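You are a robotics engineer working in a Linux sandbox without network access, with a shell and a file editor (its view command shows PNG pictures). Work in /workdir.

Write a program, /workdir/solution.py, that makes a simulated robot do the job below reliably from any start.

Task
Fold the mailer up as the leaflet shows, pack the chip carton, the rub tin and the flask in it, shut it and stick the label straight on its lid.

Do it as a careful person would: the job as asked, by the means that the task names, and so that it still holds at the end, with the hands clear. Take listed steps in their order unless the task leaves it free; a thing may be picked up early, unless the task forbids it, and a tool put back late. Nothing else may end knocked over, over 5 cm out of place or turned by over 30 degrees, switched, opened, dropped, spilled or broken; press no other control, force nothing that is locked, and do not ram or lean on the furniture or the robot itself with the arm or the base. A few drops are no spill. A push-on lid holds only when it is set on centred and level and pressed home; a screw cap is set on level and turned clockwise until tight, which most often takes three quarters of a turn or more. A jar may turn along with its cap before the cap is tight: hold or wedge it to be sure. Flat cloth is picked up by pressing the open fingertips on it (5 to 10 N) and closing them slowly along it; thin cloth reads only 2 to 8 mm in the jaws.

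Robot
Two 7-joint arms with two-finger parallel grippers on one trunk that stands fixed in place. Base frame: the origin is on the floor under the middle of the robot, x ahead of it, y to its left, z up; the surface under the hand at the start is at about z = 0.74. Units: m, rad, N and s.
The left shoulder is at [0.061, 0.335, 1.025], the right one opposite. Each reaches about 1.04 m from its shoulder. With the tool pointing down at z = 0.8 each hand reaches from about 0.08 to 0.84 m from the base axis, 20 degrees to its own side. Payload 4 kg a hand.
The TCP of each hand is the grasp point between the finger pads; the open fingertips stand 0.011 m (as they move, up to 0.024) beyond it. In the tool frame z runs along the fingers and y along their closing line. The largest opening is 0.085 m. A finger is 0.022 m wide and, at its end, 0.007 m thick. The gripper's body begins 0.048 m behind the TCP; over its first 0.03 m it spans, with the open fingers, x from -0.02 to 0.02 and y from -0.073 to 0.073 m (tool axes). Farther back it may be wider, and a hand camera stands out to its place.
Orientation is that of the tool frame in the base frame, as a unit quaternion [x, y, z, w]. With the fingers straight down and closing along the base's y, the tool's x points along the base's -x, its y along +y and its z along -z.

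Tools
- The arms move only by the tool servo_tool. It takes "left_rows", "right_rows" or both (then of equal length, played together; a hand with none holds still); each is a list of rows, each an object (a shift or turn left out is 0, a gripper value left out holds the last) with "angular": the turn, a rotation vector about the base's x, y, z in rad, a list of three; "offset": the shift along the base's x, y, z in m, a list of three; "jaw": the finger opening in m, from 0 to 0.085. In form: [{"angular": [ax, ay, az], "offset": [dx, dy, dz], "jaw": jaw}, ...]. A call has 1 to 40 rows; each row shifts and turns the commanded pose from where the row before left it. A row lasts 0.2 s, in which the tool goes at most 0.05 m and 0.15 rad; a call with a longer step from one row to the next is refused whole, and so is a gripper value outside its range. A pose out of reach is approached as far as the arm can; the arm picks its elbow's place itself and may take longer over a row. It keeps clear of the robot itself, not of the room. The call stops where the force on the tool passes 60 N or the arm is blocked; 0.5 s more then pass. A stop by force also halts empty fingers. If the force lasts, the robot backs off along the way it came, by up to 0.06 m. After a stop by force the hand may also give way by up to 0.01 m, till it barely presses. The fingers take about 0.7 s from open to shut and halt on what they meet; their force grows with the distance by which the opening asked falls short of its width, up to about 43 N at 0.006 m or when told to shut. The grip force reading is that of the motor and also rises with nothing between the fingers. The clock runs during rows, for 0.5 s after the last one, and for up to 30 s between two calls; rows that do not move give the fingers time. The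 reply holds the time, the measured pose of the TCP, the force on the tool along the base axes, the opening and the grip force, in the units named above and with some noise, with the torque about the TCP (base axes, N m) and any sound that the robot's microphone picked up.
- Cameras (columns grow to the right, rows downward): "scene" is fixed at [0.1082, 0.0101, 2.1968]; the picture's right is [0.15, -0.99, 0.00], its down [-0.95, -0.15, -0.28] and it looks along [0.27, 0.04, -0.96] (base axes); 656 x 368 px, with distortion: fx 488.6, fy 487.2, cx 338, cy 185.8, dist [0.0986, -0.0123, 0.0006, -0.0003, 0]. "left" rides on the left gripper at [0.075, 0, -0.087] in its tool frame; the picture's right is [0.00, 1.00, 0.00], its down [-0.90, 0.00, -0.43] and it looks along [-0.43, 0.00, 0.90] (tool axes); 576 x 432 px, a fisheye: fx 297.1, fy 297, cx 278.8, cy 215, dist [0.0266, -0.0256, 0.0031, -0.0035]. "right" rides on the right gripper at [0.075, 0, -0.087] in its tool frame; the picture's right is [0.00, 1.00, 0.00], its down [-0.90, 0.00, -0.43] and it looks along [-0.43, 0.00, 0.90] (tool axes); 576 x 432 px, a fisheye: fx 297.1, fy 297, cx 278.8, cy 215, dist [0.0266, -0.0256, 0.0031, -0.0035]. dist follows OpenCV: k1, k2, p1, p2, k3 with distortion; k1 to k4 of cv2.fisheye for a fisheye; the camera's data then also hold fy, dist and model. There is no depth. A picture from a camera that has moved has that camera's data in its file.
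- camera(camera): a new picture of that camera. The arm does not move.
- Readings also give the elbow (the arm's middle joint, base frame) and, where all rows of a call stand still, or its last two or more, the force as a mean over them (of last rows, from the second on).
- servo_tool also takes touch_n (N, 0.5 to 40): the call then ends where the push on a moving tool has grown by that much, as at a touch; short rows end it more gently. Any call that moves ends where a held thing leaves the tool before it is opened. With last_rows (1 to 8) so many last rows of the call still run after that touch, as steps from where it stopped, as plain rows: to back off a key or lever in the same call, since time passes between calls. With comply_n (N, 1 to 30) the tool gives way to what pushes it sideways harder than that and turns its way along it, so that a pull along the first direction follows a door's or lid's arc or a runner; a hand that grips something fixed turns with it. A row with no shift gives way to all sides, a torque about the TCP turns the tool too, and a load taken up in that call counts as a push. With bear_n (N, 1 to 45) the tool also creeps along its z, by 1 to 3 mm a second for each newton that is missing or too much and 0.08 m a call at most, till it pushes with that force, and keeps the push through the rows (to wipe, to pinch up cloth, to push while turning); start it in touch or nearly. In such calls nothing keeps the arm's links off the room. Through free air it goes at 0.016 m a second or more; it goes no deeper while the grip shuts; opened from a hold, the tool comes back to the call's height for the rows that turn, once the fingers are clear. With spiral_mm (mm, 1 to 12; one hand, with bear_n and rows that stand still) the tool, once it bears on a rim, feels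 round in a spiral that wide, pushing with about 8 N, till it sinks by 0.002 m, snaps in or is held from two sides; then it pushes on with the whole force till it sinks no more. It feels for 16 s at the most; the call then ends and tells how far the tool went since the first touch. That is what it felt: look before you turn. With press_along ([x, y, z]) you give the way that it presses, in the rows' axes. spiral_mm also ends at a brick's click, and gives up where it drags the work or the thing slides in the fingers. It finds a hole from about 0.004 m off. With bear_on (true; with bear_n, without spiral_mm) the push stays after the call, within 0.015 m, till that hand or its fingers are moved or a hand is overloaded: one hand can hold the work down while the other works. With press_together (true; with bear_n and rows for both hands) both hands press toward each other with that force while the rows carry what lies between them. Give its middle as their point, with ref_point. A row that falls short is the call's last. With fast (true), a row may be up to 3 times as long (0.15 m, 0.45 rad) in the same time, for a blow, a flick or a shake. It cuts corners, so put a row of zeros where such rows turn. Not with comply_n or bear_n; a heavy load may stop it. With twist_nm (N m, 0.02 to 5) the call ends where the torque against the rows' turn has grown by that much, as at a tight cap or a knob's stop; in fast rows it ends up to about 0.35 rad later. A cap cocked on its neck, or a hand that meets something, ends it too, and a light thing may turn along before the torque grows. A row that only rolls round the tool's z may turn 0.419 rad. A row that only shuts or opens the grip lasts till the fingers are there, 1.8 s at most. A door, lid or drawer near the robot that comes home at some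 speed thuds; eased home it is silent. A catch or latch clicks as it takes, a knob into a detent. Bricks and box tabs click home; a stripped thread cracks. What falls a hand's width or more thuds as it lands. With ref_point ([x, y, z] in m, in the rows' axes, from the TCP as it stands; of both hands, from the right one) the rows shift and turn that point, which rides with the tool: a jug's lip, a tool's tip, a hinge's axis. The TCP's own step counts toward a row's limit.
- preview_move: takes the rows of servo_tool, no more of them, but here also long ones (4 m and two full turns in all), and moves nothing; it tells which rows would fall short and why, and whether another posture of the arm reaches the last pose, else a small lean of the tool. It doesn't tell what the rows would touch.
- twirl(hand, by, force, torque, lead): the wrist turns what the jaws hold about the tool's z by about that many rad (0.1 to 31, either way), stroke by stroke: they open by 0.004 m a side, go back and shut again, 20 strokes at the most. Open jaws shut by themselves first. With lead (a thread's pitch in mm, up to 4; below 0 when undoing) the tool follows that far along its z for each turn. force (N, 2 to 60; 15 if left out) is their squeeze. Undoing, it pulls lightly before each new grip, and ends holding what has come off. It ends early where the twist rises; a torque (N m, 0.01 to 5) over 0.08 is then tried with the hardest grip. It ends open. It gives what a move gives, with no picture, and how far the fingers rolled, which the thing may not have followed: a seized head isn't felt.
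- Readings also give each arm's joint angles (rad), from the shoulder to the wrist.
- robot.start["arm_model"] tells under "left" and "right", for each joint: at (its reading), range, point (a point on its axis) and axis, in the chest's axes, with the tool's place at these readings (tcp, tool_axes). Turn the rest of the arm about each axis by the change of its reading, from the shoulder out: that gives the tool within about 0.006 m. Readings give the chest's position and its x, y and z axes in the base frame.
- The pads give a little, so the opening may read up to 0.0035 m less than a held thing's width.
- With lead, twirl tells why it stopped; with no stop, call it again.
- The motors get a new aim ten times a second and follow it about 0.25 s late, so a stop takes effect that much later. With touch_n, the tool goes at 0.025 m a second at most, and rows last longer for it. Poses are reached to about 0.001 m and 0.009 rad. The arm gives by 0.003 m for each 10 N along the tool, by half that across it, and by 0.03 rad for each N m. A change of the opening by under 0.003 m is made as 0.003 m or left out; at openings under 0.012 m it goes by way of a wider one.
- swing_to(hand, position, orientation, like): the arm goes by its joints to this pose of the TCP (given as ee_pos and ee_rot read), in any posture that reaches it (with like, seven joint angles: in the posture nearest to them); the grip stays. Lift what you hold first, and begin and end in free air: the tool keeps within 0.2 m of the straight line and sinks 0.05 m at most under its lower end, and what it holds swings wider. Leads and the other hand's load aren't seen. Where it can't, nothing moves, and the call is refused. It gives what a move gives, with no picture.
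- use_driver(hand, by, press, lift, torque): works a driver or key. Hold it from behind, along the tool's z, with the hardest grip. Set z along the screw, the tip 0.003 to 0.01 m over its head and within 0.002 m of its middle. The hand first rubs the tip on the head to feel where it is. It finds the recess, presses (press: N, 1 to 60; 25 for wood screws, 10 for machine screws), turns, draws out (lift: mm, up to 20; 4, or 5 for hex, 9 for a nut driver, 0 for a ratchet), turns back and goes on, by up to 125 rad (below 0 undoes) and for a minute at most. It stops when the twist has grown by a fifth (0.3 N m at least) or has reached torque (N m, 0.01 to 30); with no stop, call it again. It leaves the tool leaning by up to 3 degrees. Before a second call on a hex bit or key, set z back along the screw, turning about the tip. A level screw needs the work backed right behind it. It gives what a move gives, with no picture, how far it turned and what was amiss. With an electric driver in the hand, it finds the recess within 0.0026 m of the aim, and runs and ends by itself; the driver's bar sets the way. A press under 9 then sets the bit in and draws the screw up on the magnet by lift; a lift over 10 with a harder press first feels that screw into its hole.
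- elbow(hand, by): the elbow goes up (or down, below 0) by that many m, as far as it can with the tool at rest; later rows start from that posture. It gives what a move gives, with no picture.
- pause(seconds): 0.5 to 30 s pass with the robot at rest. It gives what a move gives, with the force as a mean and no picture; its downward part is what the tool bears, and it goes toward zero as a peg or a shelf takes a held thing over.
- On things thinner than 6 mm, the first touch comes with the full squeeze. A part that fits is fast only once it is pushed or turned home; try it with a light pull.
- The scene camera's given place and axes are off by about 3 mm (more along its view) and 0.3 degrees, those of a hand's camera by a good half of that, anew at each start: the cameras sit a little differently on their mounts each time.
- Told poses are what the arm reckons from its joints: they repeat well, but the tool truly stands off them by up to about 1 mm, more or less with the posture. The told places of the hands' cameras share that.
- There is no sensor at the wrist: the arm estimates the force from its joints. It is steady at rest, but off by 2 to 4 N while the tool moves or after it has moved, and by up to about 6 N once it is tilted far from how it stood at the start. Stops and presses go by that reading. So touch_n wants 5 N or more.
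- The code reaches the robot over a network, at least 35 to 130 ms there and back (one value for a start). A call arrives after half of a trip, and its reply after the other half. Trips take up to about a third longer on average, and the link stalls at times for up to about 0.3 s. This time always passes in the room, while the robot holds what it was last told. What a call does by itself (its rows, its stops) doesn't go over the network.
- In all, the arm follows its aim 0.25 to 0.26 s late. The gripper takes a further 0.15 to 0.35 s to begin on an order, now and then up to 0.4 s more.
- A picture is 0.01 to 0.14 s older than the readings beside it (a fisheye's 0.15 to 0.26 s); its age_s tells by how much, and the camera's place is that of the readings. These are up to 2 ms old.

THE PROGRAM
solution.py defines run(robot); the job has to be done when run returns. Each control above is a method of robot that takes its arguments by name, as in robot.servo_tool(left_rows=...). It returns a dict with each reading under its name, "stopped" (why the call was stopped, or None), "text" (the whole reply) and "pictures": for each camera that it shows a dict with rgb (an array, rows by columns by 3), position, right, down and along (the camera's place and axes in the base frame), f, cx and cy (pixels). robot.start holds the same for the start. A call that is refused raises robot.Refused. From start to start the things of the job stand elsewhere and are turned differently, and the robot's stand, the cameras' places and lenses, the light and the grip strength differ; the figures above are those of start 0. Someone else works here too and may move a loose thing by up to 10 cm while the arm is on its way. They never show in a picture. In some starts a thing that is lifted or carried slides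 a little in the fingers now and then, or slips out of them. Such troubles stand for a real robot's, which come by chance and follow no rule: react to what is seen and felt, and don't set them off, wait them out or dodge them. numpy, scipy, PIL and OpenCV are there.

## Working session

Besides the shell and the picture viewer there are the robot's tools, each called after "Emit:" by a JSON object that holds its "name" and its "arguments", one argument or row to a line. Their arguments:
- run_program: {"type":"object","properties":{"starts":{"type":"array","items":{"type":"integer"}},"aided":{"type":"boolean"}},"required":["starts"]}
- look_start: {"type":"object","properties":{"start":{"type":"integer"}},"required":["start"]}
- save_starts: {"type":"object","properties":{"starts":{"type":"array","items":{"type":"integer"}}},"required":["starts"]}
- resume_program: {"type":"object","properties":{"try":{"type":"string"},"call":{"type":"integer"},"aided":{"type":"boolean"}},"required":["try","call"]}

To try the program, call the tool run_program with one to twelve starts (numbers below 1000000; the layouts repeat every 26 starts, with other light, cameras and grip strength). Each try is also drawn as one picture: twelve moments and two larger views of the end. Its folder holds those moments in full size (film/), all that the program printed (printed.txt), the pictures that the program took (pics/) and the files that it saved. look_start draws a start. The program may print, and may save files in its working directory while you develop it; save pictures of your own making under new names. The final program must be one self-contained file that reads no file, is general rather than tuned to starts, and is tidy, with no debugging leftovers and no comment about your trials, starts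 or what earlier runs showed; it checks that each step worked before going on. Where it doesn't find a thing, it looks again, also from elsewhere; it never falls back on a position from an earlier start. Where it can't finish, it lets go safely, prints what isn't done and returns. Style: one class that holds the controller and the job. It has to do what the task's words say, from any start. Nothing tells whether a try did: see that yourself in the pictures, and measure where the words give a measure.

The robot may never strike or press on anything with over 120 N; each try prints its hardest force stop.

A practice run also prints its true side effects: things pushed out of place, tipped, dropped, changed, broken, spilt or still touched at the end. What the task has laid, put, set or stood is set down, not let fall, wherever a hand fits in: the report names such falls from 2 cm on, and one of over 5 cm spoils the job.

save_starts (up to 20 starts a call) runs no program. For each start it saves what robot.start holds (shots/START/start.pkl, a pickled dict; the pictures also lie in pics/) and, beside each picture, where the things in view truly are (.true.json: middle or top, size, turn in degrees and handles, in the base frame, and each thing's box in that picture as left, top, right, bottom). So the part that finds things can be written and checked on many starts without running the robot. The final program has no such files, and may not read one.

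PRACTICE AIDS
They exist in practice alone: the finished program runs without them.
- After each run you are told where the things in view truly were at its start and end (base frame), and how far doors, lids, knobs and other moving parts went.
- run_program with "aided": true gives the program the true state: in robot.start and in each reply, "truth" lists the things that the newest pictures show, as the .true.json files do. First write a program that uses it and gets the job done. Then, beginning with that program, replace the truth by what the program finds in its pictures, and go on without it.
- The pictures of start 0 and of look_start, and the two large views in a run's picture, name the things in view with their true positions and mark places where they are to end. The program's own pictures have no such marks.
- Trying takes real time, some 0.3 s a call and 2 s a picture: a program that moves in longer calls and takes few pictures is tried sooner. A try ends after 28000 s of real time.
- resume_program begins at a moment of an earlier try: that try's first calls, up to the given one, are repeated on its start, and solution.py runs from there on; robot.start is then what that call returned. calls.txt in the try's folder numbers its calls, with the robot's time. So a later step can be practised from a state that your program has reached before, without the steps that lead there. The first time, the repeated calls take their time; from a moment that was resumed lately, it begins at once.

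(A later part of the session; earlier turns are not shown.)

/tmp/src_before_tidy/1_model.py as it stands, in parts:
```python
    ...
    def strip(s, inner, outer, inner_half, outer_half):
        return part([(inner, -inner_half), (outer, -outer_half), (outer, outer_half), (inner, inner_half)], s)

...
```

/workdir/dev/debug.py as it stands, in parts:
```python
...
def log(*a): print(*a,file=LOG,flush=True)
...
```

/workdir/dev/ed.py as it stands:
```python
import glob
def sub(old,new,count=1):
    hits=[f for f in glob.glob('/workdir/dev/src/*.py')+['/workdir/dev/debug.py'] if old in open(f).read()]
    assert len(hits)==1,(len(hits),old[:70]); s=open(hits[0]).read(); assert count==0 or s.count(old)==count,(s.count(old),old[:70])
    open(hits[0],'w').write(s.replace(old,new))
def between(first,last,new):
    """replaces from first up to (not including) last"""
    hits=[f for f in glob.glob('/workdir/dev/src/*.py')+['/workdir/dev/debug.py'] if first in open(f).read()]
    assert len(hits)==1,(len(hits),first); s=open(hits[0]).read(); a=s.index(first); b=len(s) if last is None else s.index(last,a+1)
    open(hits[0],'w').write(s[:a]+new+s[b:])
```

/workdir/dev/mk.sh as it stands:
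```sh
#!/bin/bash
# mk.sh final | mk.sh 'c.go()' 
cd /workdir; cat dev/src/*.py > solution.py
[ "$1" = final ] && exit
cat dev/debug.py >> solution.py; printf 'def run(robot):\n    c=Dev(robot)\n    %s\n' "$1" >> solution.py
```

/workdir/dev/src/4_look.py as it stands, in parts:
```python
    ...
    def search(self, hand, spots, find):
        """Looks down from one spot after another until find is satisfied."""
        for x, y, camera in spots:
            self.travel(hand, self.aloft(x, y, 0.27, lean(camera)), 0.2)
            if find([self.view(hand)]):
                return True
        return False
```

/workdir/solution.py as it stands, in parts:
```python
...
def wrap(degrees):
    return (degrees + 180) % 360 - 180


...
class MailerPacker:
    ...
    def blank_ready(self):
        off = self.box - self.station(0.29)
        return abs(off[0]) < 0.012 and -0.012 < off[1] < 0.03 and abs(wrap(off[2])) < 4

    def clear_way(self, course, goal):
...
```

Emit:
{"name": "run_program", "arguments": {
  "starts": [606,608,604,571],
  "aided": true
}}

```text
start 606: the program ran to its end; ended at 620 s after 301 calls; force stops 0; side effects: wm box front is still touched; picture: runs/085_start606/film.png
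truly, at the start (base frame, m): mailer middle [0.512, 0.032, 0.741], turned -93.0 degrees; chip carton middle [0.442, 0.451, 0.748], turned -140.0 degrees; mailer inside top [0.516, 0.032, 0.743], turned -93.0 degrees; rub tin middle [0.571, 0.509, 0.748], turned 16.0 degrees; flask middle [0.676, 0.237, 0.748], turned 16.0 degrees; label middle [0.459, -0.294, 0.815], turned -82.0 degrees; mailer right front ear middle [0.413, -0.085, 0.741], turned to -0.0 degrees (shut 90.0, open 0.0); mailer right outer wall middle [0.505, -0.102, 0.741], turned to -0.0 degrees (shut 90.0, open 0.0); mailer right wall top middle [0.503, -0.141, 0.741], turned to 0.0 degrees (shut 90.0, open 0.0); mailer front wall middle [0.418, 0.037, 0.741], turned to 0.0 degrees (shut 90.0, open 0.0); mailer right inner wall middle [0.501, -0.179, 0.741], turned to 0.0 degrees (shut 90.0, open 0.0); mailer right back ear middle [0.599, -0.094, 0.741], turned to 0.0 degrees (shut 90.0, open 0.0); mailer back wall middle [0.607, 0.027, 0.741], turned to -0.0 degrees (shut 90.0, open 0.0); label feeder middle [0.494, -0.289, 0.777], turned -82.0 degrees; mailer left front ear middle [0.425, 0.158, 0.741], turned to -0.0 degrees (shut 90.0, open 0.0); mailer left outer wall middle [0.519, 0.166, 0.741], turned to -0.0 degrees (shut 90.0, open 0.0)
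truly, at the end (base frame, m): mailer middle [0.448, 0.179, 0.742], turned -90.0 degrees; chip carton middle [0.442, 0.451, 0.748], turned -140.0 degrees; mailer inside top [0.452, 0.179, 0.743], turned -90.0 degrees; rub tin middle [0.571, 0.509, 0.748], turned 16.0 degrees; flask middle [0.69, 0.314, 0.748], turned 16.0 degrees; label middle [0.459, -0.294, 0.815], turned -82.0 degrees; mailer front wall middle [0.388, 0.179, 0.777], turned to 88.6 degrees (shut 90.0, open 0.0); mailer left wall top middle [0.448, 0.274, 0.813], turned to 92.5 degrees (shut 90.0, open 0.0); mailer left inner wall middle [0.448, 0.271, 0.778], turned to 86.9 degrees (shut 90.0, open 0.0); mailer left outer wall middle [0.448, 0.278, 0.778], turned to 89.6 degrees (shut 90.0, open 0.0); mailer right lid wing middle [0.508, 0.066, 0.871], turned to 0.0 degrees (shut 90.0, open 0.0); mailer back wall middle [0.507, 0.179, 0.778], turned to 89.2 degrees (shut 90.0, open 0.0); mailer right wall top middle [0.448, 0.084, 0.813], turned to 85.9 degrees (shut 90.0, open 0.0); mailer left lid wing middle [0.508, 0.293, 0.871], turned to 1.0 degrees (shut 90.0, open 0.0); mailer lid middle [0.508, 0.179, 0.871], turned to -0.4 degrees (shut 90.0, open 0.0); mailer right front ear middle [0.415, 0.084, 0.776], turned to 89.5 degrees (shut 90.0, open 0.0)
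truly, parts that move: mailer right front ear turns from 90 (shut) to 0 (open) degrees: -0 at the start, -70.2 to 154.1 on the way, 89.5 at the end; mailer right outer wall turns from 90 (shut) to 0 (open) degrees: -0 at the start, -0.7 to 90.4 on the way, 89.6 at the end; mailer right wall top turns from 90 (shut) to 0 (open) degrees: 0 at the start, -0.8 to 87.1 on the way, 85.9 at the end; mailer front wall turns from 90 (shut) to 0 (open) degrees: 0 at the start, 0 to 160.8 on the way, 88.6 at the end; mailer right inner wall turns from 90 (shut) to 0 (open) degrees: 0 at the start, -0.1 to 137.7 on the way, 93.5 at the end; mailer right back ear turns from 90 (shut) to 0 (open) degrees: 0 at the start, -65.4 to 151.4 on the way, 89.5 at the end; mailer back wall turns from 90 (shut) to 0 (open) degrees: -0 at the start, -0 to 158.2 on the way, 89.2 at the end; mailer left front ear turns from 90 (shut) to 0 (open) degrees: -0 at the start, -70.2 to 153.2 on the way, 89.5 at the end

start 608: the program ran to its end; ended at 604 s after 276 calls; force stops 0; side effects: wm box front is still touched; picture: runs/085_start608/film.png
truly, at the start (base frame, m): mailer middle [0.454, 0.075, 0.741], turned -116.0 degrees; chip carton middle [0.508, 0.464, 0.748], turned 92.0 degrees; mailer inside top [0.458, 0.073, 0.743], turned -116.0 degrees; rub tin middle [0.403, 0.467, 0.748], turned 129.0 degrees; flask middle [0.606, 0.438, 0.748], turned -115.0 degrees; label middle [0.504, -0.267, 0.815], turned -84.0 degrees; mailer right outer wall middle [0.395, -0.046, 0.741], turned to -0.0 degrees (shut 90.0, open 0.0); mailer right front ear middle [0.317, 0.007, 0.741], turned to -0.0 degrees (shut 90.0, open 0.0); mailer right wall top middle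 [0.378, -0.08, 0.741], turned to 0.0 degrees (shut 90.0, open 0.0); mailer right inner wall middle [0.361, -0.115, 0.741], turned to 0.0 degrees (shut 90.0, open 0.0); mailer front wall middle [0.37, 0.116, 0.741], turned to 0.0 degrees (shut 90.0, open 0.0); mailer right back ear middle [0.484, -0.076, 0.741], turned to 0.0 degrees (shut 90.0, open 0.0); mailer back wall middle [0.539, 0.033, 0.741], turned to -0.0 degrees (shut 90.0, open 0.0); mailer right lid wing middle [0.572, -0.11, 0.741], turned to 0.0 degrees (shut 90.0, open 0.0); mailer left front ear middle [0.425, 0.225, 0.741], turned to -0.0 degrees (shut 90.0, open 0.0); mailer left inner wall middle [0.548, 0.264, 0.741], turned to 0.0 degrees (shut 90.0, open 0.0)
truly, at the end (base frame, m): mailer middle [0.45, 0.201, 0.742], turned -90.0 degrees; chip carton middle [0.508, 0.464, 0.748], turned 92.0 degrees; mailer inside top [0.454, 0.201, 0.744], turned -90.0 degrees; rub tin middle [0.403, 0.467, 0.748], turned 129.0 degrees; flask middle [0.606, 0.438, 0.748], turned -115.0 degrees; label middle [0.504, -0.267, 0.815], turned -84.0 degrees; mailer front wall middle [0.39, 0.202, 0.777], turned to 89.0 degrees (shut 90.0, open 0.0); mailer left wall top middle [0.449, 0.297, 0.814], turned to 86.1 degrees (shut 90.0, open 0.0); mailer left inner wall middle [0.449, 0.293, 0.779], turned to 93.3 degrees (shut 90.0, open 0.0); mailer left outer wall middle [0.449, 0.3, 0.778], turned to 89.6 degrees (shut 90.0, open 0.0); mailer right lid wing middle [0.508, 0.088, 0.872], turned to 0.0 degrees (shut 90.0, open 0.0); mailer back wall middle [0.509, 0.201, 0.779], turned to 89.3 degrees (shut 90.0, open 0.0); mailer right wall top middle [0.448, 0.106, 0.813], turned to 89.6 degrees (shut 90.0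, open 0.0); mailer left lid wing middle [0.508, 0.315, 0.872], turned to 1.0 degrees (shut 90.0, open 0.0); mailer lid middle [0.509, 0.201, 0.871], turned to 0.1 degrees (shut 90.0, open 0.0); mailer right front ear middle [0.416, 0.106, 0.777], turned to 89.5 degrees (shut 90.0, open 0.0)
truly, parts that move: mailer right outer wall turns from 90 (shut) to 0 (open) degrees: -0 at the start, -0.1 to 90.3 on the way, 89.6 at the end; mailer right front ear turns from 90 (shut) to 0 (open) degrees: -0 at the start, -62.9 to 153.5 on the way, 89.5 at the end; mailer right wall top turns from 90 (shut) to 0 (open) degrees: 0 at the start, -0.9 to 98.8 on the way, 89.6 at the end; mailer right inner wall turns from 90 (shut) to 0 (open) degrees: 0 at the start, -0.3 to 111.2 on the way, 89.9 at the end; mailer front wall turns from 90 (shut) to 0 (open) degrees: 0 at the start, 0 to 158.8 on the way, 89 at the end; mailer right back ear turns from 90 (shut) to 0 (open) degrees: 0 at the start, -66.4 to 148.8 on the way, 89.5 at the end; mailer back wall turns from 90 (shut) to 0 (open) degrees: -0 at the start, -0.2 to 159.2 on the way, 89.3 at the end; mailer right lid wing turns from 90 (shut) to 0 (open) degrees: 0 at the start, 0 to 0 on the way, 0 at the end

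start 604: the program ran to its end; ended at 648 s after 284 calls; force stops 0; side effects: wm box front is still touched; picture: runs/085_start604/film.png
truly, at the start (base frame, m): mailer middle [0.455, 0.067, 0.741], turned -79.0 degrees; chip carton middle [0.503, 0.451, 0.748], turned 164.0 degrees; mailer inside top [0.459, 0.067, 0.743], turned -79.0 degrees; rub tin middle [0.376, 0.437, 0.748], turned 38.0 degrees; flask middle [0.566, 0.342, 0.748], turned -32.0 degrees; label middle [0.492, -0.365, 0.815], turned -103.0 degrees; mailer front wall middle [0.362, 0.048, 0.741], turned to 0.0 degrees (shut 90.0, open 0.0); mailer right front ear middle [0.387, -0.071, 0.741], turned to -0.0 degrees (shut 90.0, open 0.0); mailer right outer wall middle [0.481, -0.065, 0.741], turned to -0.0 degrees (shut 90.0, open 0.0); mailer left inner wall middle [0.413, 0.274, 0.741], turned to 0.0 degrees (shut 90.0, open 0.0); mailer right wall top middle [0.489, -0.103, 0.741], turned to 0.0 degrees (shut 90.0, open 0.0); mailer left back ear middle [0.522, 0.204, 0.741], turned to 0.0 degrees (shut 90.0, open 0.0); mailer left wall top middle [0.421, 0.236, 0.741], turned to 0.0 degrees (shut 90.0, open 0.0); mailer left lid wing middle [0.616, 0.215, 0.741], turned to 0.0 degrees (shut 90.0, open 0.0); mailer left front ear middle [0.34, 0.167, 0.741], turned to -0.0 degrees (shut 90.0, open 0.0); mailer right inner wall middle [0.496, -0.14, 0.741], turned to 0.0 degrees (shut 90.0, open 0.0)
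truly, at the end (base frame, m): mailer middle [0.45, 0.104, 0.742], turned -90.0 degrees; chip carton middle [0.503, 0.451, 0.748], turned 164.0 degrees; mailer inside top [0.454, 0.104, 0.744], turned -90.0 degrees; rub tin middle [0.376, 0.437, 0.748], turned 38.0 degrees; flask middle [0.566, 0.342, 0.748], turned -32.0 degrees; label middle [0.492, -0.365, 0.815], turned -103.0 degrees; mailer front wall middle [0.389, 0.104, 0.777], turned to 88.6 degrees (shut 90.0, open 0.0); mailer left wall top middle [0.449, 0.199, 0.813], turned to 92.5 degrees (shut 90.0, open 0.0); mailer left inner wall middle [0.449, 0.195, 0.778], turned to 86.9 degrees (shut 90.0, open 0.0); mailer left outer wall middle [0.449, 0.202, 0.778], turned to 89.6 degrees (shut 90.0, open 0.0); mailer right lid wing middle [0.508, -0.01, 0.871], turned to 0.0 degrees (shut 90.0, open 0.0); mailer back wall middle [0.509, 0.104, 0.778], turned to 89.3 degrees (shut 90.0, open 0.0); mailer right wall top middle [0.449, 0.009, 0.813], turned to 91.8 degrees (shut 90.0, open 0.0); mailer left lid wing middle [0.508, 0.217, 0.871], turned to 1.0 degrees (shut 90.0, open 0.0); mailer lid middle [0.508, 0.104, 0.871], turned to 0.4 degrees (shut 90.0, open 0.0); mailer right front ear middle [0.416, 0.009, 0.777], turned to 89.5 degrees (shut 90.0, open 0.0)
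truly, parts that move: mailer front wall turns from 90 (shut) to 0 (open) degrees: 0 at the start, 0 to 161.4 on the way, 88.6 at the end; mailer right front ear turns from 90 (shut) to 0 (open) degrees: -0 at the start, -71.8 to 152.1 on the way, 89.5 at the end; mailer right outer wall turns from 90 (shut) to 0 (open) degrees: -0 at the start, -0.6 to 90.3 on the way, 89.6 at the end; mailer left inner wall turns from 90 (shut) to 0 (open) degrees: 0 at the start, 0 to 105.3 on the way, 86.9 at the end; mailer right wall top turns from 90 (shut) to 0 (open) degrees: 0 at the start, -0.9 to 99.1 on the way, 91.8 at the end; mailer left back ear turns from 90 (shut) to 0 (open) degrees: 0 at the start, -69.6 to 146.4 on the way, 89.5 at the end; mailer left wall top turns from 90 (shut) to 0 (open) degrees: 0 at the start, 0 to 93.7 on the way, 92.5 at the end; mailer left lid wing turns from 90 (shut) to 0 (open) degrees: 0 at the start, 0 to 1.4 on the way, 1 at the end

start 571: the program ran to its end; ended at 742 s after 355 calls; force stops 0; side effects: wm box front is still touched; picture: runs/085_start571/film.png
truly, at the start (base frame, m): mailer middle [0.513, -0.008, 0.741], turned -115.0 degrees; chip carton middle [0.76, 0.327, 0.748], turned 36.0 degrees; mailer inside top [0.517, -0.009, 0.743], turned -115.0 degrees; rub tin middle [0.513, 0.253, 0.748], turned -140.0 degrees; flask middle [0.734, 0.181, 0.748], turned 92.0 degrees; label middle [0.665, -0.4, 0.815], turned -60.0 degrees; mailer right back ear middle [0.547, -0.157, 0.741], turned to 0.0 degrees (shut 90.0, open 0.0); mailer right wall top middle [0.441, -0.165, 0.741], turned to 0.0 degrees (shut 90.0, open 0.0); mailer right outer wall middle [0.457, -0.129, 0.741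], turned to -0.0 degrees (shut 90.0, open 0.0); mailer right inner wall middle [0.425, -0.2, 0.741], turned to 0.0 degrees (shut 90.0, open 0.0); mailer right lid wing middle [0.636, -0.189, 0.741], turned to 0.0 degrees (shut 90.0, open 0.0); mailer left front ear middle [0.479, 0.141, 0.741], turned to -0.0 degrees (shut 90.0, open 0.0); mailer left inner wall middle [0.601, 0.184, 0.741], turned to 0.0 degrees (shut 90.0, open 0.0); mailer left wall top middle [0.585, 0.15, 0.741], turned to 0.0 degrees (shut 90.0, open 0.0); mailer back wall middle [0.599, -0.047, 0.741], turned to -0.0 degrees (shut 90.0, open 0.0); mailer right front ear middle [0.378, -0.079, 0.741], turned to -0.0 degrees (shut 90.0, open 0.0)
truly, at the end (base frame, m): mailer middle [0.453, 0.101, 0.742], turned -90.0 degrees; chip carton middle [0.76, 0.327, 0.748], turned 36.0 degrees; mailer inside top [0.457, 0.101, 0.743], turned -90.0 degrees; rub tin middle [0.56, 0.309, 0.748], turned -144.0 degrees; flask middle [0.647, 0.377, 0.748], turned 92.0 degrees; label middle [0.665, -0.4, 0.815], turned -60.0 degrees; mailer front wall middle [0.393, 0.101, 0.777], turned to 88.6 degrees (shut 90.0, open 0.0); mailer left wall top middle [0.452, 0.196, 0.813], turned to 89.2 degrees (shut 90.0, open 0.0); mailer left inner wall middle [0.452, 0.192, 0.778], turned to 90.2 degrees (shut 90.0, open 0.0); mailer left outer wall middle [0.452, 0.2, 0.777], turned to 89.6 degrees (shut 90.0, open 0.0); mailer right lid wing middle [0.514, -0.012, 0.871], turned to 0.0 degrees (shut 90.0, open 0.0); mailer back wall middle [0.512, 0.102, 0.778], turned to 89.3 degrees (shut 90.0, open 0.0); mailer right wall top middle [0.454, 0.006, 0.813], turned to 90.4 degrees (shut 90.0, open 0.0); mailer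 left lid wing middle [0.512, 0.215, 0.871], turned to 1.0 degrees (shut 90.0, open 0.0); mailer lid middle [0.513, 0.102, 0.871], turned to 0.2 degrees (shut 90.0, open 0.0); mailer right front ear middle [0.42, 0.006, 0.777], turned to 89.5 degrees (shut 90.0, open 0.0)
truly, parts that move: mailer right back ear turns from 90 (shut) to 0 (open) degrees: 0 at the start, -67.2 to 153.2 on the way, 89.5 at the end; mailer right wall top turns from 90 (shut) to 0 (open) degrees: 0 at the start, -0.9 to 99.6 on the way, 90.4 at the end; mailer right outer wall turns from 90 (shut) to 0 (open) degrees: -0 at the start, -0.6 to 90.4 on the way, 89.6 at the end; mailer right inner wall turns from 90 (shut) to 0 (open) degrees: 0 at the start, 0 to 111.6 on the way, 89 at the end; mailer right lid wing turns from 90 (shut) to 0 (open) degrees: 0 at the start, 0 to 0 on the way, 0 at the end; mailer left front ear turns from 90 (shut) to 0 (open) degrees: -0 at the start, -69.2 to 153.4 on the way, 89.5 at the end; mailer left inner wall turns from 90 (shut) to 0 (open) degrees: 0 at the start, 0 to 111.9 on the way, 90.2 at the end; mailer left wall top turns from 90 (shut) to 0 (open) degrees: 0 at the start, 0 to 92.6 on the way, 89.2 at the end
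```

```bash
cd /workdir/runs; for k in "prise<crease_front" "prise<crease_back"; do grep -h "$k" 085*/log.txt | python -c "
import sys,re
last=None;out=[]
for l in sys.stdin:
    n=int(l.split()[0])
    if last is None or n!=last+1: out.append([])
    last=n
    m=re.search(r'([lr])\((.*?)\) F\((.*?)\)',l); out[-1].append(m.group(1)+m.group(2)+'/'+m.group(3)+(' '+l.split('|')[-1].strip() if '|' in l else ''))
for o in out: print('  '.join(o))
"; done; cd ../dev; ./S -b 085
```

```text
l-25,-142,-1/-1,-1,-0  l-25,-142,-2/-0,-1,0  l-25,-142,-3/0,-1,1  l-24,-135,-3/-0,-6,2  l-25,-135,-3/0,-11,2  l-25,-135,-4/-1,-13,2  l-26,-117,43/-2,-13,4 fw=41  l-25,-143,31/1,-0,1 fw=17
l-25,-142,1/-2,-1,6  l-24,-135,1/2,-5,5  l-24,-135,1/2,-11,6  l-24,-134,1/1,-13,7  l-26,-118,43/-1,-16,5 fw=37  l-24,-145,30/1,0,1 fw=15
r25,-141,-1/-1,1,1  r25,-142,-2/-1,-0,1  r25,-142,-3/-1,-1,1  r25,-136,-3/1,-5,4  r25,-135,-3/2,-10,5  r25,-135,-3/2,-12,5  r26,-118,43/5,-11,6 fw=41  r25,-143,32/1,2,1 fw=17
r25,-142,-0/2,0,4  r25,-142,-0/2,-0,6  r24,-136,-0/1,-6,6  r24,-136,-0/2,-10,7  r24,-136,-0/2,-11,8  r24,-135,-0/1,-12,8  r25,-119,43/3,-14,6 fw=39  r25,-143,31/1,2,-0 fw=16
l-162,92,-0/-0,-1,4  l-162,92,-0/-1,-2,6  l-155,93,-0/-4,-1,6  l-154,93,-0/-6,-2,8  l-154,93,-0/-7,-2,8  l-154,93,-0/-9,-2,8  l-142,93,33/-9,-1,3 lbe=37  l-165,92,25/1,-3,1 lbe=15
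l-162,92,1/2,-1,6  l-156,93,1/-5,-1,6  l-154,93,1/-5,-1,7  l-153,93,1/-6,-1,7  l-153,93,1/-8,-2,8  l-142,93,32/-9,-1,4 lbe=35  l-166,92,25/-0,-0,-1 lbe=14
l-161,92,0/0,1,4  l-155,93,0/-5,1,3  l-155,93,0/-7,1,4  l-155,93,0/-9,0,4  l-142,93,34/-11,-1,5 lbe=39  l-164,92,25/-1,1,-2 lbe=16
l-162,91,-0/-0,-0,3  l-162,91,-0/1,-1,6  l-156,92,-0/-4,-1,6  l-156,92,-0/-7,-2,6  l-156,92,-0/-8,-2,6  l-142,91,35/-8,-2,3 lbe=40  l-165,91,24/-0,-0,-2 lbe=17
# 085_start571
335 715s seat_side<roll_side r(94,30,13) F(2,-0,5) o10.2 !! stopped in row 1 (right hand): the held thing left the tool; the commanded pose is now the measured one
 END 742s
# 085_start604
 END 648s
# 085_start606
217 446s roll_side<act l(-94,5,20) F(-2,0,-0) o12.7 !! stopped in row 8 (left hand): the held thing left the tool; the commanded pose is now the measured one | bw=84 liw=105 lwt=74
291 608s seat_side<roll_side r(95,29,14) F(4,-1,4) o9.6 !! stopped in row 1 (right hand): the held thing left the tool; the commanded pose is now the measured one
 END 620s
# 085_start608
 END 604s
```

```bash
cd /workdir/runs; python - <<'E'
import glob,re,collections
R=collections.defaultdict(list)
for d in sorted(glob.glob('0[5-8]*')):
    try: t=open(d+'/log.txt').read()
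    except: continue
    m=re.search(r'TABLE (\S+)',t); s=int(d.split('start')[1])%26
    b=re.findall(r'FIT look \S+ \S+ (\d+),-?\d+,-?\d+',t.split('== crease the front wall')[0]) if '== crease the front wall' in t else None
    if m: R[s].append((float(m.group(1)), int(b[-1]) if b else None))
for s in sorted(R): print(s, sorted({round(f*1000) for f,_ in R[s]}), 'e=',[round(x-129.3-f*1000) for f,x in R[s] if x])
E
```

```text
0 [282] e= [38, 39, 39]
1 [382] e= [-56, -54]
2 [382] e= [-56, -55]
3 [330, 334] e= [-19, -20]
4 [334] e= [-11, -12]
5 [334, 338] e= [-19, -23]
6 [282] e= [37, 37, 38]
7 [334] e= [-10, -11, -9]
8 [334] e= [-11, -9, -10]
9 [278, 282] e= [35, 36, 37]
10 [282] e= [42, 42, 40, 38]
11 [282] e= [38, 42]
12 [234] e= [79, 74]
13 [382] e= [-56, -57]
14 [334] e= [-11, -12]
15 [382] e= [-55, -66]
16 [282] e= [38, 38, 39]
17 [334] e= [-15, -13, -15]
18 [282] e= [42]
19 [230, 234] e= [42]
20 [282] e= [38]
21 [282] e= [32, 33]
22 [282] e= [38, 38]
23 [334] e= [-18]
24 [334] e= [-8]
25 [382, 386] e= [-56, -57, -55]
```

```bash
cd /workdir/dev; python - <<'E'
from ed import *
sub('''        return abs(off[0]) < 0.012 and -0.012 < off[1] < 0.03 and abs(wrap(off[2])) < 4
''','''        return -0.012 < off[0] < 0.008 and -0.012 < off[1] < 0.03 and abs(wrap(off[2])) < 4
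''')
E
./mk.sh final; cd ..; cp solution.py dev/final_v3.py; python -c "import ast,sys; ast.parse(open('solution.py').read())"; awk 'length>120' solution.py | wc -l
```

```text
0
```

Emit:
{"name": "run_program", "arguments": {
  "starts": [609,610,611,612,613,614,615,616,617,620,623,634]
}}

```text
start 609: the program ran to its end; ended at 1137 s after 551 calls; force stops 0; side effects: none; picture: runs/086_start609/film.png
truly, at the start (base frame, m): mailer middle [0.462, 0.023, 0.741], turned -74.0 degrees; chip carton middle [0.461, 0.544, 0.748], turned 4.0 degrees; mailer inside top [0.466, 0.024, 0.743], turned -74.0 degrees; rub tin middle [0.331, 0.313, 0.748], turned -78.0 degrees; flask middle [0.625, 0.29, 0.748], turned 23.0 degrees; label middle [0.526, -0.292, 0.815], turned -117.0 degrees; mailer right outer wall middle [0.499, -0.106, 0.741], turned to -0.0 degrees (shut 90.0, open 0.0); mailer right front ear middle [0.406, -0.119, 0.741], turned to -0.0 degrees (shut 90.0, open 0.0); mailer right wall top middle [0.51, -0.143, 0.741], turned to 0.0 degrees (shut 90.0, open 0.0); mailer right inner wall middle [0.52, -0.18, 0.741], turned to 0.0 degrees (shut 90.0, open 0.0); mailer front wall middle [0.372, -0.003, 0.741], turned to 0.0 degrees (shut 90.0, open 0.0); mailer right back ear middle [0.585, -0.068, 0.741], turned to 0.0 degrees (shut 90.0, open 0.0); mailer left inner wall middle [0.404, 0.226, 0.741], turned to 0.0 degrees (shut 90.0, open 0.0); mailer left lid wing middle [0.612, 0.184, 0.741], turned to 0.0 degrees (shut 90.0, open 0.0); mailer left back ear middle [0.519, 0.165, 0.741], turned to 0.0 degrees (shut 90.0, open 0.0); mailer back wall middle [0.553, 0.049, 0.741], turned to -0.0 degrees (shut 90.0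, open 0.0)
truly, at the end (base frame, m): label middle [0.537, 0.073, 0.812], turned -90.0 degrees; label feeder middle [0.557, -0.308, 0.777], turned -117.0 degrees; mailer right wall top middle [0.536, 0.004, 0.813], turned to 84.6 degrees (shut 90.0, open 0.0); mailer left wall top middle [0.537, 0.195, 0.812], turned to 90.9 degrees (shut 90.0, open 0.0); mailer right outer wall middle [0.536, 0.001, 0.777], turned to 89.6 degrees (shut 90.0, open 0.0); mailer left outer wall middle [0.537, 0.198, 0.777], turned to 89.6 degrees (shut 90.0, open 0.0); mailer right inner wall middle [0.536, 0.008, 0.778], turned to 94.8 degrees (shut 90.0, open 0.0); mailer right lid wing middle [0.537, 0.015, 0.784], turned to 95.9 degrees (shut 90.0, open 0.0); mailer left inner wall middle [0.537, 0.191, 0.777], turned to 88.5 degrees (shut 90.0, open 0.0); mailer left lid wing middle [0.539, 0.184, 0.784], turned to 96.2 degrees (shut 90.0, open 0.0); mailer lid middle [0.537, 0.099, 0.81], turned to 91.5 degrees (shut 90.0, open 0.0); mailer front wall middle [0.477, 0.1, 0.777], turned to 89.4 degrees (shut 90.0, open 0.0); mailer tuck flap middle [0.48, 0.1, 0.776], turned to 88.1 degrees (shut 90.0, open 0.0); mailer back wall middle [0.595, 0.099, 0.777], turned to 90.8 degrees (shut 90.0, open 0.0); leaflet middle [0.879, 0.008, 0.873], turned -93.0 degrees
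truly, parts that move: mailer right outer wall turns from 90 (shut) to 0 (open) degrees: -0 at the start, -0.2 to 90.4 on the way, 89.6 at the end; mailer right front ear turns from 90 (shut) to 0 (open) degrees: -0 at the start, -70.3 to 151.3 on the way, 89.5 at the end; mailer right wall top turns from 90 (shut) to 0 (open) degrees: 0 at the start, -0.9 to 86 on the way, 84.6 at the end; mailer right inner wall turns from 90 (shut) to 0 (open) degrees: 0 at the start, 0 to 138.7 on the way, 94.8 at the end; mailer front wall turns from 90 (shut) to 0 (open) degrees: 0 at the start, -0.1 to 160.9 on the way, 89.4 at the end; mailer right back ear turns from 90 (shut) to 0 (open) degrees: 0 at the start, -68.8 to 151.1 on the way, 89.5 at the end; mailer left inner wall turns from 90 (shut) to 0 (open) degrees: 0 at the start, 0 to 106 on the way, 88.5 at the end; mailer left lid wing turns from 90 (shut) to 0 (open) degrees: 0 at the start, 0 to 166.3 on the way, 96.2 at the end

start 610: the program ran to its end; ended at 1329 s after 607 calls; force stops 0; side effects: none; picture: runs/086_start610/film.png
truly, at the start (base frame, m): mailer middle [0.522, -0.122, 0.741], turned 128.0 degrees; chip carton middle [0.414, 0.208, 0.748], turned 55.0 degrees; mailer inside top [0.519, -0.125, 0.743], turned 128.0 degrees; rub tin middle [0.291, 0.163, 0.748], turned 93.0 degrees; flask middle [0.604, 0.177, 0.748], turned 173.0 degrees; label middle [0.419, -0.484, 0.815], turned -79.0 degrees; mailer right front ear middle [0.52, 0.031, 0.741], turned to -0.0 degrees (shut 90.0, open 0.0); mailer left lid wing middle [0.445, -0.328, 0.741], turned to 0.0 degrees (shut 90.0, open 0.0); mailer left back ear middle [0.524, -0.275, 0.741], turned to 0.0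 degrees (shut 90.0, open 0.0); mailer lid middle [0.375, -0.238, 0.741], turned to -0.0 degrees (shut 90.0, open 0.0); label feeder middle [0.453, -0.478, 0.777], turned -79.0 degrees; mailer right inner wall middle [0.391, 0.043, 0.741], turned to 0.0 degrees (shut 90.0, open 0.0); mailer back wall middle [0.448, -0.181, 0.741], turned to -0.0 degrees (shut 90.0, open 0.0); mailer right wall top middle [0.415, 0.013, 0.741], turned to 0.0 degrees (shut 90.0, open 0.0); mailer right outer wall middle [0.439, -0.017, 0.741], turned to -0.0 degrees (shut 90.0, open 0.0); mailer tuck flap middle [0.305, -0.294, 0.741], turned to -0.0 degrees (shut 90.0, open 0.0)
truly, at the end (base frame, m): label middle [0.537, 0.071, 0.812], turned -91.0 degrees; mailer right wall top middle [0.535, 0.003, 0.813], turned to 89.0 degrees (shut 90.0, open 0.0); mailer left wall top middle [0.539, 0.193, 0.812], turned to 91.1 degrees (shut 90.0, open 0.0); mailer right outer wall middle [0.535, 0.0, 0.777], turned to 89.6 degrees (shut 90.0, open 0.0); mailer left outer wall middle [0.539, 0.197, 0.777], turned to 89.6 degrees (shut 90.0, open 0.0); mailer right inner wall middle [0.535, 0.007, 0.778], turned to 90.4 degrees (shut 90.0, open 0.0); mailer left inner wall middle [0.539, 0.189, 0.777], turned to 88.3 degrees (shut 90.0, open 0.0); mailer right lid wing middle [0.537, 0.015, 0.784], turned to 97.5 degrees (shut 90.0, open 0.0); mailer lid middle [0.537, 0.098, 0.81], turned to 91.5 degrees (shut 90.0, open 0.0); label feeder middle [0.453, -0.478, 0.777], turned -79.0 degrees; mailer front wall middle [0.477, 0.099, 0.777], turned to 89.4 degrees (shut 90.0, open 0.0); mailer tuck flap middle [0.48, 0.099, 0.776], turned to 88.1 degrees (shut 90.0, open 0.0); mailer back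 wall middle [0.595, 0.097, 0.777], turned to 90.8 degrees (shut 90.0, open 0.0); leaflet middle [0.863, -0.149, 0.873], turned -93.0 degrees; tumbler middle [0.88, 0.42, 0.786], turned -50.0 degrees
truly, parts that move: mailer right front ear turns from 90 (shut) to 0 (open) degrees: -0 at the start, -69.2 to 154.2 on the way, 89.5 at the end; mailer left lid wing turns from 90 (shut) to 0 (open) degrees: 0 at the start, 0 to 164.5 on the way, 94.5 at the end; mailer left back ear turns from 90 (shut) to 0 (open) degrees: 0 at the start, -63.1 to 148.8 on the way, 89.5 at the end; mailer lid turns from 90 (shut) to 0 (open) degrees: -0 at the start, -0.9 to 91.5 on the way, 91.5 at the end; mailer right inner wall turns from 90 (shut) to 0 (open) degrees: 0 at the start, 0 to 137.1 on the way, 90.4 at the end; mailer back wall turns from 90 (shut) to 0 (open) degrees: -0 at the start, -0 to 157.4 on the way, 90.8 at the end; mailer right wall top turns from 90 (shut) to 0 (open) degrees: 0 at the start, -0.9 to 90.5 on the way, 89 at the end; mailer right outer wall turns from 90 (shut) to 0 (open) degrees: -0 at the start, -0.1 to 90.4 on the way, 89.6 at the end

start 611: the program ran to its end; ended at 1296 s after 581 calls; force stops 0; side effects: none; picture: runs/086_start611/film.png
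truly, at the start (base frame, m): mailer middle [0.581, -0.172, 0.741], turned -143.0 degrees; chip carton middle [0.497, 0.142, 0.748], turned 32.0 degrees; mailer inside top [0.583, -0.175, 0.743], turned -143.0 degrees; rub tin middle [0.527, 0.393, 0.748], turned 26.0 degrees; flask middle [0.659, 0.151, 0.748], turned 97.0 degrees; label middle [0.509, -0.504, 0.815], turned -94.0 degrees; mailer right back ear middle [0.539, -0.319, 0.741], turned to 0.0 degrees (shut 90.0, open 0.0); mailer right lid wing middle [0.601, -0.39, 0.741], turned to 0.0 degrees (shut 90.0, open 0.0); mailer right outer wall middle [0.473, -0.251, 0.741], turned to -0.0 degrees (shut 90.0, open 0.0); mailer right wall top middle [0.442, -0.275, 0.741], turned to -0.0 degrees (shut 90.0, open 0.0); label feeder middle [0.543, -0.506, 0.777], turned -94.0 degrees; mailer right inner wall middle [0.411, -0.298, 0.741], turned to 0.0 degrees (shut 90.0, open 0.0); mailer back wall middle [0.637, -0.248, 0.741], turned to -0.0 degrees (shut 90.0, open 0.0); mailer lid middle [0.692, -0.322, 0.741], turned to -0.0 degrees (shut 90.0, open 0.0); mailer left front ear middle [0.622, -0.024, 0.741], turned to -0.0 degrees (shut 90.0, open 0.0); mailer right front ear middle [0.428, -0.169, 0.741], turned to -0.0 degrees (shut 90.0, open 0.0)
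truly, at the end (base frame, m): mailer middle [0.533, 0.099, 0.741], turned -90.0 degrees; label middle [0.533, 0.074, 0.812], turned -91.0 degrees; mailer right wall top middle [0.533, 0.004, 0.813], turned to 90.0 degrees (shut 90.0, open 0.0); mailer left wall top middle [0.533, 0.195, 0.813], turned to 89.5 degrees (shut 90.0, open 0.0); mailer right outer wall middle [0.533, 0.001, 0.777], turned to 89.6 degrees (shut 90.0, open 0.0); mailer left outer wall middle [0.533, 0.198, 0.777], turned to 89.6 degrees (shut 90.0, open 0.0); mailer right inner wall middle [0.533, 0.008, 0.778], turned to 89.4 degrees (shut 90.0, open 0.0); mailer left inner wall middle [0.533, 0.191, 0.778], turned to 89.9 degrees (shut 90.0, open 0.0); mailer right lid wing middle [0.534, 0.015, 0.784], turned to 96.5 degrees (shut 90.0, open 0.0); mailer left lid wing middle [0.534, 0.184, 0.784], turned to 95.5 degrees (shut 90.0, open 0.0); mailer lid middle [0.533, 0.099, 0.81], turned to 91.5 degrees (shut 90.0, open 0.0); mailer front wall middle [0.473, 0.099, 0.777], turned to 89.4 degrees (shut 90.0, open 0.0); mailer back wall middle [0.591, 0.099, 0.777], turned to 90.8 degrees (shut 90.0, open 0.0); label feeder middle [0.543, -0.506, 0.777], turned -94.0 degrees
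truly, parts that move: mailer right back ear turns from 90 (shut) to 0 (open) degrees: 0 at the start, -66.6 to 150.8 on the way, 89.5 at the end; mailer right lid wing turns from 90 (shut) to 0 (open) degrees: 0 at the start, 0 to 166.3 on the way, 96.5 at the end; mailer right outer wall turns from 90 (shut) to 0 (open) degrees: -0 at the start, -0.5 to 90.4 on the way, 89.6 at the end; mailer right wall top turns from 90 (shut) to 0 (open) degrees: -0 at the start, -0.9 to 91.3 on the way, 90 at the end; mailer right inner wall turns from 90 (shut) to 0 (open) degrees: 0 at the start, 0 to 124.6 on the way, 89.4 at the end; mailer back wall turns from 90 (shut) to 0 (open) degrees: -0 at the start, -0 to 159.4 on the way, 90.8 at the end; mailer lid turns from 90 (shut) to 0 (open) degrees: -0 at the start, -0.6 to 91.5 on the way, 91.5 at the end; mailer left front ear turns from 90 (shut) to 0 (open) degrees: -0 at the start, -70.7 to 152.5 on the way, 89.5 at the end

start 612: the program ran to its end; ended at 1408 s after 652 calls; force stops 0; side effects: none; picture: runs/086_start612/film.png
truly, at the start (base frame, m): mailer middle [0.505, 0.007, 0.741], turned -101.0 degrees; chip carton middle [0.51, 0.434, 0.748], turned -110.0 degrees; mailer inside top [0.508, 0.007, 0.743], turned -101.0 degrees; rub tin middle [0.697, 0.426, 0.748], turned -172.0 degrees; flask middle [0.671, 0.29, 0.748], turned -45.0 degrees; label middle [0.66, -0.255, 0.815], turned -75.0 degrees; mailer right back ear middle [0.574, -0.129, 0.741], turned to 0.0 degrees (shut 90.0, open 0.0); mailer right outer wall middle [0.48, -0.124, 0.741], turned to -0.0 degrees (shut 90.0, open 0.0); mailer right wall top middle [0.473, -0.163, 0.741], turned to 0.0 degrees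 (shut 90.0, open 0.0); mailer back wall middle [0.598, -0.01, 0.741], turned to -0.0 degrees (shut 90.0, open 0.0); mailer right inner wall middle [0.466, -0.2, 0.741], turned to 0.0 degrees (shut 90.0, open 0.0); mailer left inner wall middle [0.543, 0.215, 0.741], turned to 0.0 degrees (shut 90.0, open 0.0); mailer right lid wing middle [0.668, -0.139, 0.741], turned to 0.0 degrees (shut 90.0, open 0.0); mailer right front ear middle [0.391, -0.095, 0.741], turned to -0.0 degrees (shut 90.0, open 0.0); mailer lid middle [0.689, -0.027, 0.741], turned to -0.0 degrees (shut 90.0, open 0.0); mailer front wall middle [0.412, 0.025, 0.741], turned to 0.0 degrees (shut 90.0, open 0.0)
truly, at the end (base frame, m): mailer middle [0.53, 0.127, 0.741], turned -90.0 degrees; label middle [0.53, 0.1, 0.812], turned -90.0 degrees; mailer right wall top middle [0.53, 0.031, 0.812], turned to 92.2 degrees (shut 90.0, open 0.0); mailer left wall top middle [0.53, 0.222, 0.813], turned to 90.2 degrees (shut 90.0, open 0.0); mailer right outer wall middle [0.53, 0.028, 0.777], turned to 89.6 degrees (shut 90.0, open 0.0); mailer left outer wall middle [0.53, 0.225, 0.777], turned to 89.6 degrees (shut 90.0, open 0.0); mailer right inner wall middle [0.53, 0.035, 0.777], turned to 87.2 degrees (shut 90.0, open 0.0); mailer right lid wing middle [0.531, 0.042, 0.784], turned to 94.9 degrees (shut 90.0, open 0.0); mailer left inner wall middle [0.53, 0.218, 0.778], turned to 89.2 degrees (shut 90.0, open 0.0); label feeder middle [0.694, -0.246, 0.777], turned -75.0 degrees; mailer left lid wing middle [0.531, 0.21, 0.784], turned to 97.2 degrees (shut 90.0, open 0.0); mailer lid middle [0.53, 0.127, 0.81], turned to 91.5 degrees (shut 90.0, open 0.0); mailer front wall middle [0.47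, 0.127, 0.777], turned to 89.5 degrees (shut 90.0, open 0.0); mailer tuck flap middle [0.473, 0.127, 0.776], turned to 88.1 degrees (shut 90.0, open 0.0); mailer back wall middle [0.588, 0.127, 0.777], turned to 90.8 degrees (shut 90.0, open 0.0)
truly, parts that move: mailer right back ear turns from 90 (shut) to 0 (open) degrees: 0 at the start, -70.1 to 149.8 on the way, 89.5 at the end; mailer right outer wall turns from 90 (shut) to 0 (open) degrees: -0 at the start, -0.3 to 90.3 on the way, 89.6 at the end; mailer right wall top turns from 90 (shut) to 0 (open) degrees: 0 at the start, -0.9 to 99.1 on the way, 92.2 at the end; mailer back wall turns from 90 (shut) to 0 (open) degrees: -0 at the start, -0 to 160.4 on the way, 90.8 at the end; mailer right inner wall turns from 90 (shut) to 0 (open) degrees: 0 at the start, 0 to 107.3 on the way, 87.2 at the end; mailer left inner wall turns from 90 (shut) to 0 (open) degrees: 0 at the start, 0 to 109.9 on the way, 89.2 at the end; mailer right lid wing turns from 90 (shut) to 0 (open) degrees: 0 at the start, 0 to 163.2 on the way, 94.9 at the end; mailer right front ear turns from 90 (shut) to 0 (open) degrees: -0 at the start, -68.4 to 157.3 on the way, 89.5 at the end
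Trying to roll the left side over: the left side isn't between the fingers
Trying to pack the rub tin: stopped in row 20 (left hand): the held thing left the tool; the commanded pose is now the measured one
Trying to pack the rub tin: stopped in row 11 (left hand): the held thing left the tool; the commanded pose is now the measured one

start 613: the program ran to its end; ended at 1254 s after 593 calls; force stops 0; side effects: none; picture: runs/086_start613/film.png
truly, at the start (base frame, m): mailer middle [0.635, 0.078, 0.741], turned 91.0 degrees; chip carton middle [0.542, 0.399, 0.748], turned 175.0 degrees; mailer inside top [0.631, 0.078, 0.743], turned 91.0 degrees; rub tin middle [0.461, 0.301, 0.748], turned 111.0 degrees; flask middle [0.789, 0.343, 0.748], turned -11.0 degrees; label middle [0.475, -0.415, 0.815], turned -75.0 degrees; mailer left lid wing middle [0.449, -0.037, 0.741], turned to 0.0 degrees (shut 90.0, open 0.0); mailer left back ear middle [0.544, -0.044, 0.741], turned to 0.0 degrees (shut 90.0, open 0.0); mailer lid middle [0.448, 0.076, 0.741], turned to -0.0 degrees (shut 90.0, open 0.0); mailer back wall middle [0.541, 0.077, 0.741], turned to -0.0 degrees (shut 90.0, open 0.0); mailer tuck flap middle [0.359, 0.075, 0.741], turned to -0.0 degrees (shut 90.0, open 0.0); mailer left outer wall middle [0.637, -0.056, 0.741], turned to -0.0 degrees (shut 90.0, open 0.0); mailer left wall top middle [0.637, -0.095, 0.741], turned to 0.0 degrees (shut 90.0, open 0.0); mailer left inner wall middle [0.638, -0.133, 0.741], turned to 0.0 degrees (shut 90.0, open 0.0); mailer right lid wing middle [0.447, 0.19, 0.741], turned to 0.0 degrees (shut 90.0, open 0.0); mailer right back ear middle [0.541, 0.198, 0.741], turned to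 0.0 degrees (shut 90.0, open 0.0)
truly, at the end (base frame, m): label middle [0.53, 0.075, 0.812], turned -91.0 degrees; mailer right wall top middle [0.529, 0.006, 0.812], turned to 91.6 degrees (shut 90.0, open 0.0); mailer left wall top middle [0.531, 0.196, 0.813], turned to 89.4 degrees (shut 90.0, open 0.0); mailer right outer wall middle [0.529, 0.002, 0.777], turned to 89.6 degrees (shut 90.0, open 0.0); mailer left outer wall middle [0.531, 0.199, 0.777], turned to 89.6 degrees (shut 90.0, open 0.0); mailer right inner wall middle [0.529, 0.009, 0.777], turned to 87.9 degrees (shut 90.0, open 0.0); mailer left inner wall middle [0.531, 0.192, 0.778], turned to 90.0 degrees (shut 90.0, open 0.0); mailer right lid wing middle [0.531, 0.017, 0.784], turned to 96.2 degrees (shut 90.0, open 0.0); mailer left lid wing middle [0.533, 0.184, 0.784], turned to 97.5 degrees (shut 90.0, open 0.0); label feeder middle [0.508, -0.405, 0.777], turned -75.0 degrees; mailer lid middle [0.531, 0.101, 0.81], turned to 91.5 degrees (shut 90.0, open 0.0); mailer front wall middle [0.471, 0.102, 0.777], turned to 89.4 degrees (shut 90.0, open 0.0); mailer tuck flap middle [0.474, 0.101, 0.776], turned to 88.1 degrees (shut 90.0, open 0.0); mailer back wall middle [0.589, 0.1, 0.777], turned to 90.8 degrees (shut 90.0, open 0.0)
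truly, parts that move: mailer left lid wing turns from 90 (shut) to 0 (open) degrees: 0 at the start, 0 to 167 on the way, 97.5 at the end; mailer left back ear turns from 90 (shut) to 0 (open) degrees: 0 at the start, -68.8 to 149.6 on the way, 89.5 at the end; mailer lid turns from 90 (shut) to 0 (open) degrees: -0 at the start, -0.9 to 91.5 on the way, 91.5 at the end; mailer back wall turns from 90 (shut) to 0 (open) degrees: -0 at the start, -0 to 160.3 on the way, 90.8 at the end; mailer tuck flap turns from 90 (shut) to 0 (open) degrees: -0 at the start, -0 to 114.6 on the way, 88.1 at the end; mailer left outer wall turns from 90 (shut) to 0 (open) degrees: -0 at the start, -0 to 90.4 on the way, 89.6 at the end; mailer left wall top turns from 90 (shut) to 0 (open) degrees: 0 at the start, 0 to 92.7 on the way, 89.4 at the end; mailer left inner wall turns from 90 (shut) to 0 (open) degrees: 0 at the start, 0 to 111 on the way, 90 at the end

start 614: the program ran to its end; ended at 1265 s after 570 calls; force stops 0; side effects: none; picture: runs/086_start614/film.png
truly, at the start (base frame, m): mailer middle [0.449, -0.054, 0.741], turned -55.0 degrees; chip carton middle [0.421, 0.408, 0.748], turned -88.0 degrees; mailer inside top [0.452, -0.052, 0.743], turned -55.0 degrees; rub tin middle [0.314, 0.234, 0.748], turned 13.0 degrees; flask middle [0.485, 0.285, 0.748], turned 155.0 degrees; label middle [0.425, -0.351, 0.815], turned -121.0 degrees; mailer front wall middle [0.371, -0.108, 0.741], turned to 0.0 degrees (shut 90.0, open 0.0); mailer right outer wall middle [0.525, -0.164, 0.741], turned to -0.0 degrees (shut 90.0, open 0.0); mailer back wall middle [0.527, 0.0, 0.741], turned to -0.0 degrees (shut 90.0, open 0.0); mailer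 right front ear middle [0.441, -0.207, 0.741], turned to -0.0 degrees (shut 90.0, open 0.0); mailer right back ear middle [0.594, -0.101, 0.741], turned to 0.0 degrees (shut 90.0, open 0.0); mailer right wall top middle [0.547, -0.196, 0.741], turned to 0.0 degrees (shut 90.0, open 0.0); mailer left lid wing middle [0.539, 0.146, 0.741], turned to 0.0 degrees (shut 90.0, open 0.0); mailer left outer wall middle [0.373, 0.056, 0.741], turned to -0.0 degrees (shut 90.0, open 0.0); mailer left front ear middle [0.303, -0.007, 0.741], turned to -0.0 degrees (shut 90.0, open 0.0); mailer left back ear middle [0.456, 0.099, 0.741], turned to 0.0 degrees (shut 90.0, open 0.0)
truly, at the end (base frame, m): label middle [0.53, 0.072, 0.812], turned -89.0 degrees; mailer right wall top middle [0.529, 0.004, 0.812], turned to 91.7 degrees (shut 90.0, open 0.0); mailer left wall top middle [0.53, 0.195, 0.812], turned to 90.8 degrees (shut 90.0, open 0.0); label feeder middle [0.455, -0.369, 0.777], turned -121.0 degrees; mailer right outer wall middle [0.529, 0.001, 0.777], turned to 89.6 degrees (shut 90.0, open 0.0); mailer left outer wall middle [0.53, 0.198, 0.777], turned to 89.6 degrees (shut 90.0, open 0.0); mailer left inner wall middle [0.53, 0.191, 0.777], turned to 88.6 degrees (shut 90.0, open 0.0); mailer right inner wall middle [0.529, 0.008, 0.777], turned to 87.7 degrees (shut 90.0, open 0.0); mailer left lid wing middle [0.531, 0.184, 0.784], turned to 95.3 degrees (shut 90.0, open 0.0); mailer right lid wing middle [0.531, 0.016, 0.784], turned to 97.1 degrees (shut 90.0, open 0.0); mailer lid middle [0.53, 0.099, 0.81], turned to 91.5 degrees (shut 90.0, open 0.0); mailer front wall middle [0.47, 0.1, 0.777], turned to 89.4 degrees (shut 90.0, open 0.0); mailer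 tuck flap middle [0.473, 0.1, 0.776], turned to 88.1 degrees (shut 90.0, open 0.0); mailer back wall middle [0.588, 0.099, 0.777], turned to 90.8 degrees (shut 90.0, open 0.0); leaflet middle [0.907, -0.026, 0.873], turned -89.0 degrees
truly, parts that move: mailer front wall turns from 90 (shut) to 0 (open) degrees: 0 at the start, 0 to 161.1 on the way, 89.4 at the end; mailer right outer wall turns from 90 (shut) to 0 (open) degrees: -0 at the start, -1.1 to 90.3 on the way, 89.6 at the end; mailer back wall turns from 90 (shut) to 0 (open) degrees: -0 at the start, -0 to 159.6 on the way, 90.8 at the end; mailer right front ear turns from 90 (shut) to 0 (open) degrees: -0 at the start, -71.2 to 153.9 on the way, 89.5 at the end; mailer right back ear turns from 90 (shut) to 0 (open) degrees: 0 at the start, -68.1 to 151 on the way, 89.5 at the end; mailer right wall top turns from 90 (shut) to 0 (open) degrees: 0 at the start, -0.9 to 99.6 on the way, 91.7 at the end; mailer left lid wing turns from 90 (shut) to 0 (open) degrees: 0 at the start, 0 to 164.2 on the way, 95.3 at the end; mailer left outer wall turns from 90 (shut) to 0 (open) degrees: -0 at the start, -0 to 90.3 on the way, 89.6 at the end

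start 615: the program ran to its end; ended at 1167 s after 523 calls; force stops 0; side effects: none; picture: runs/086_start615/film.png
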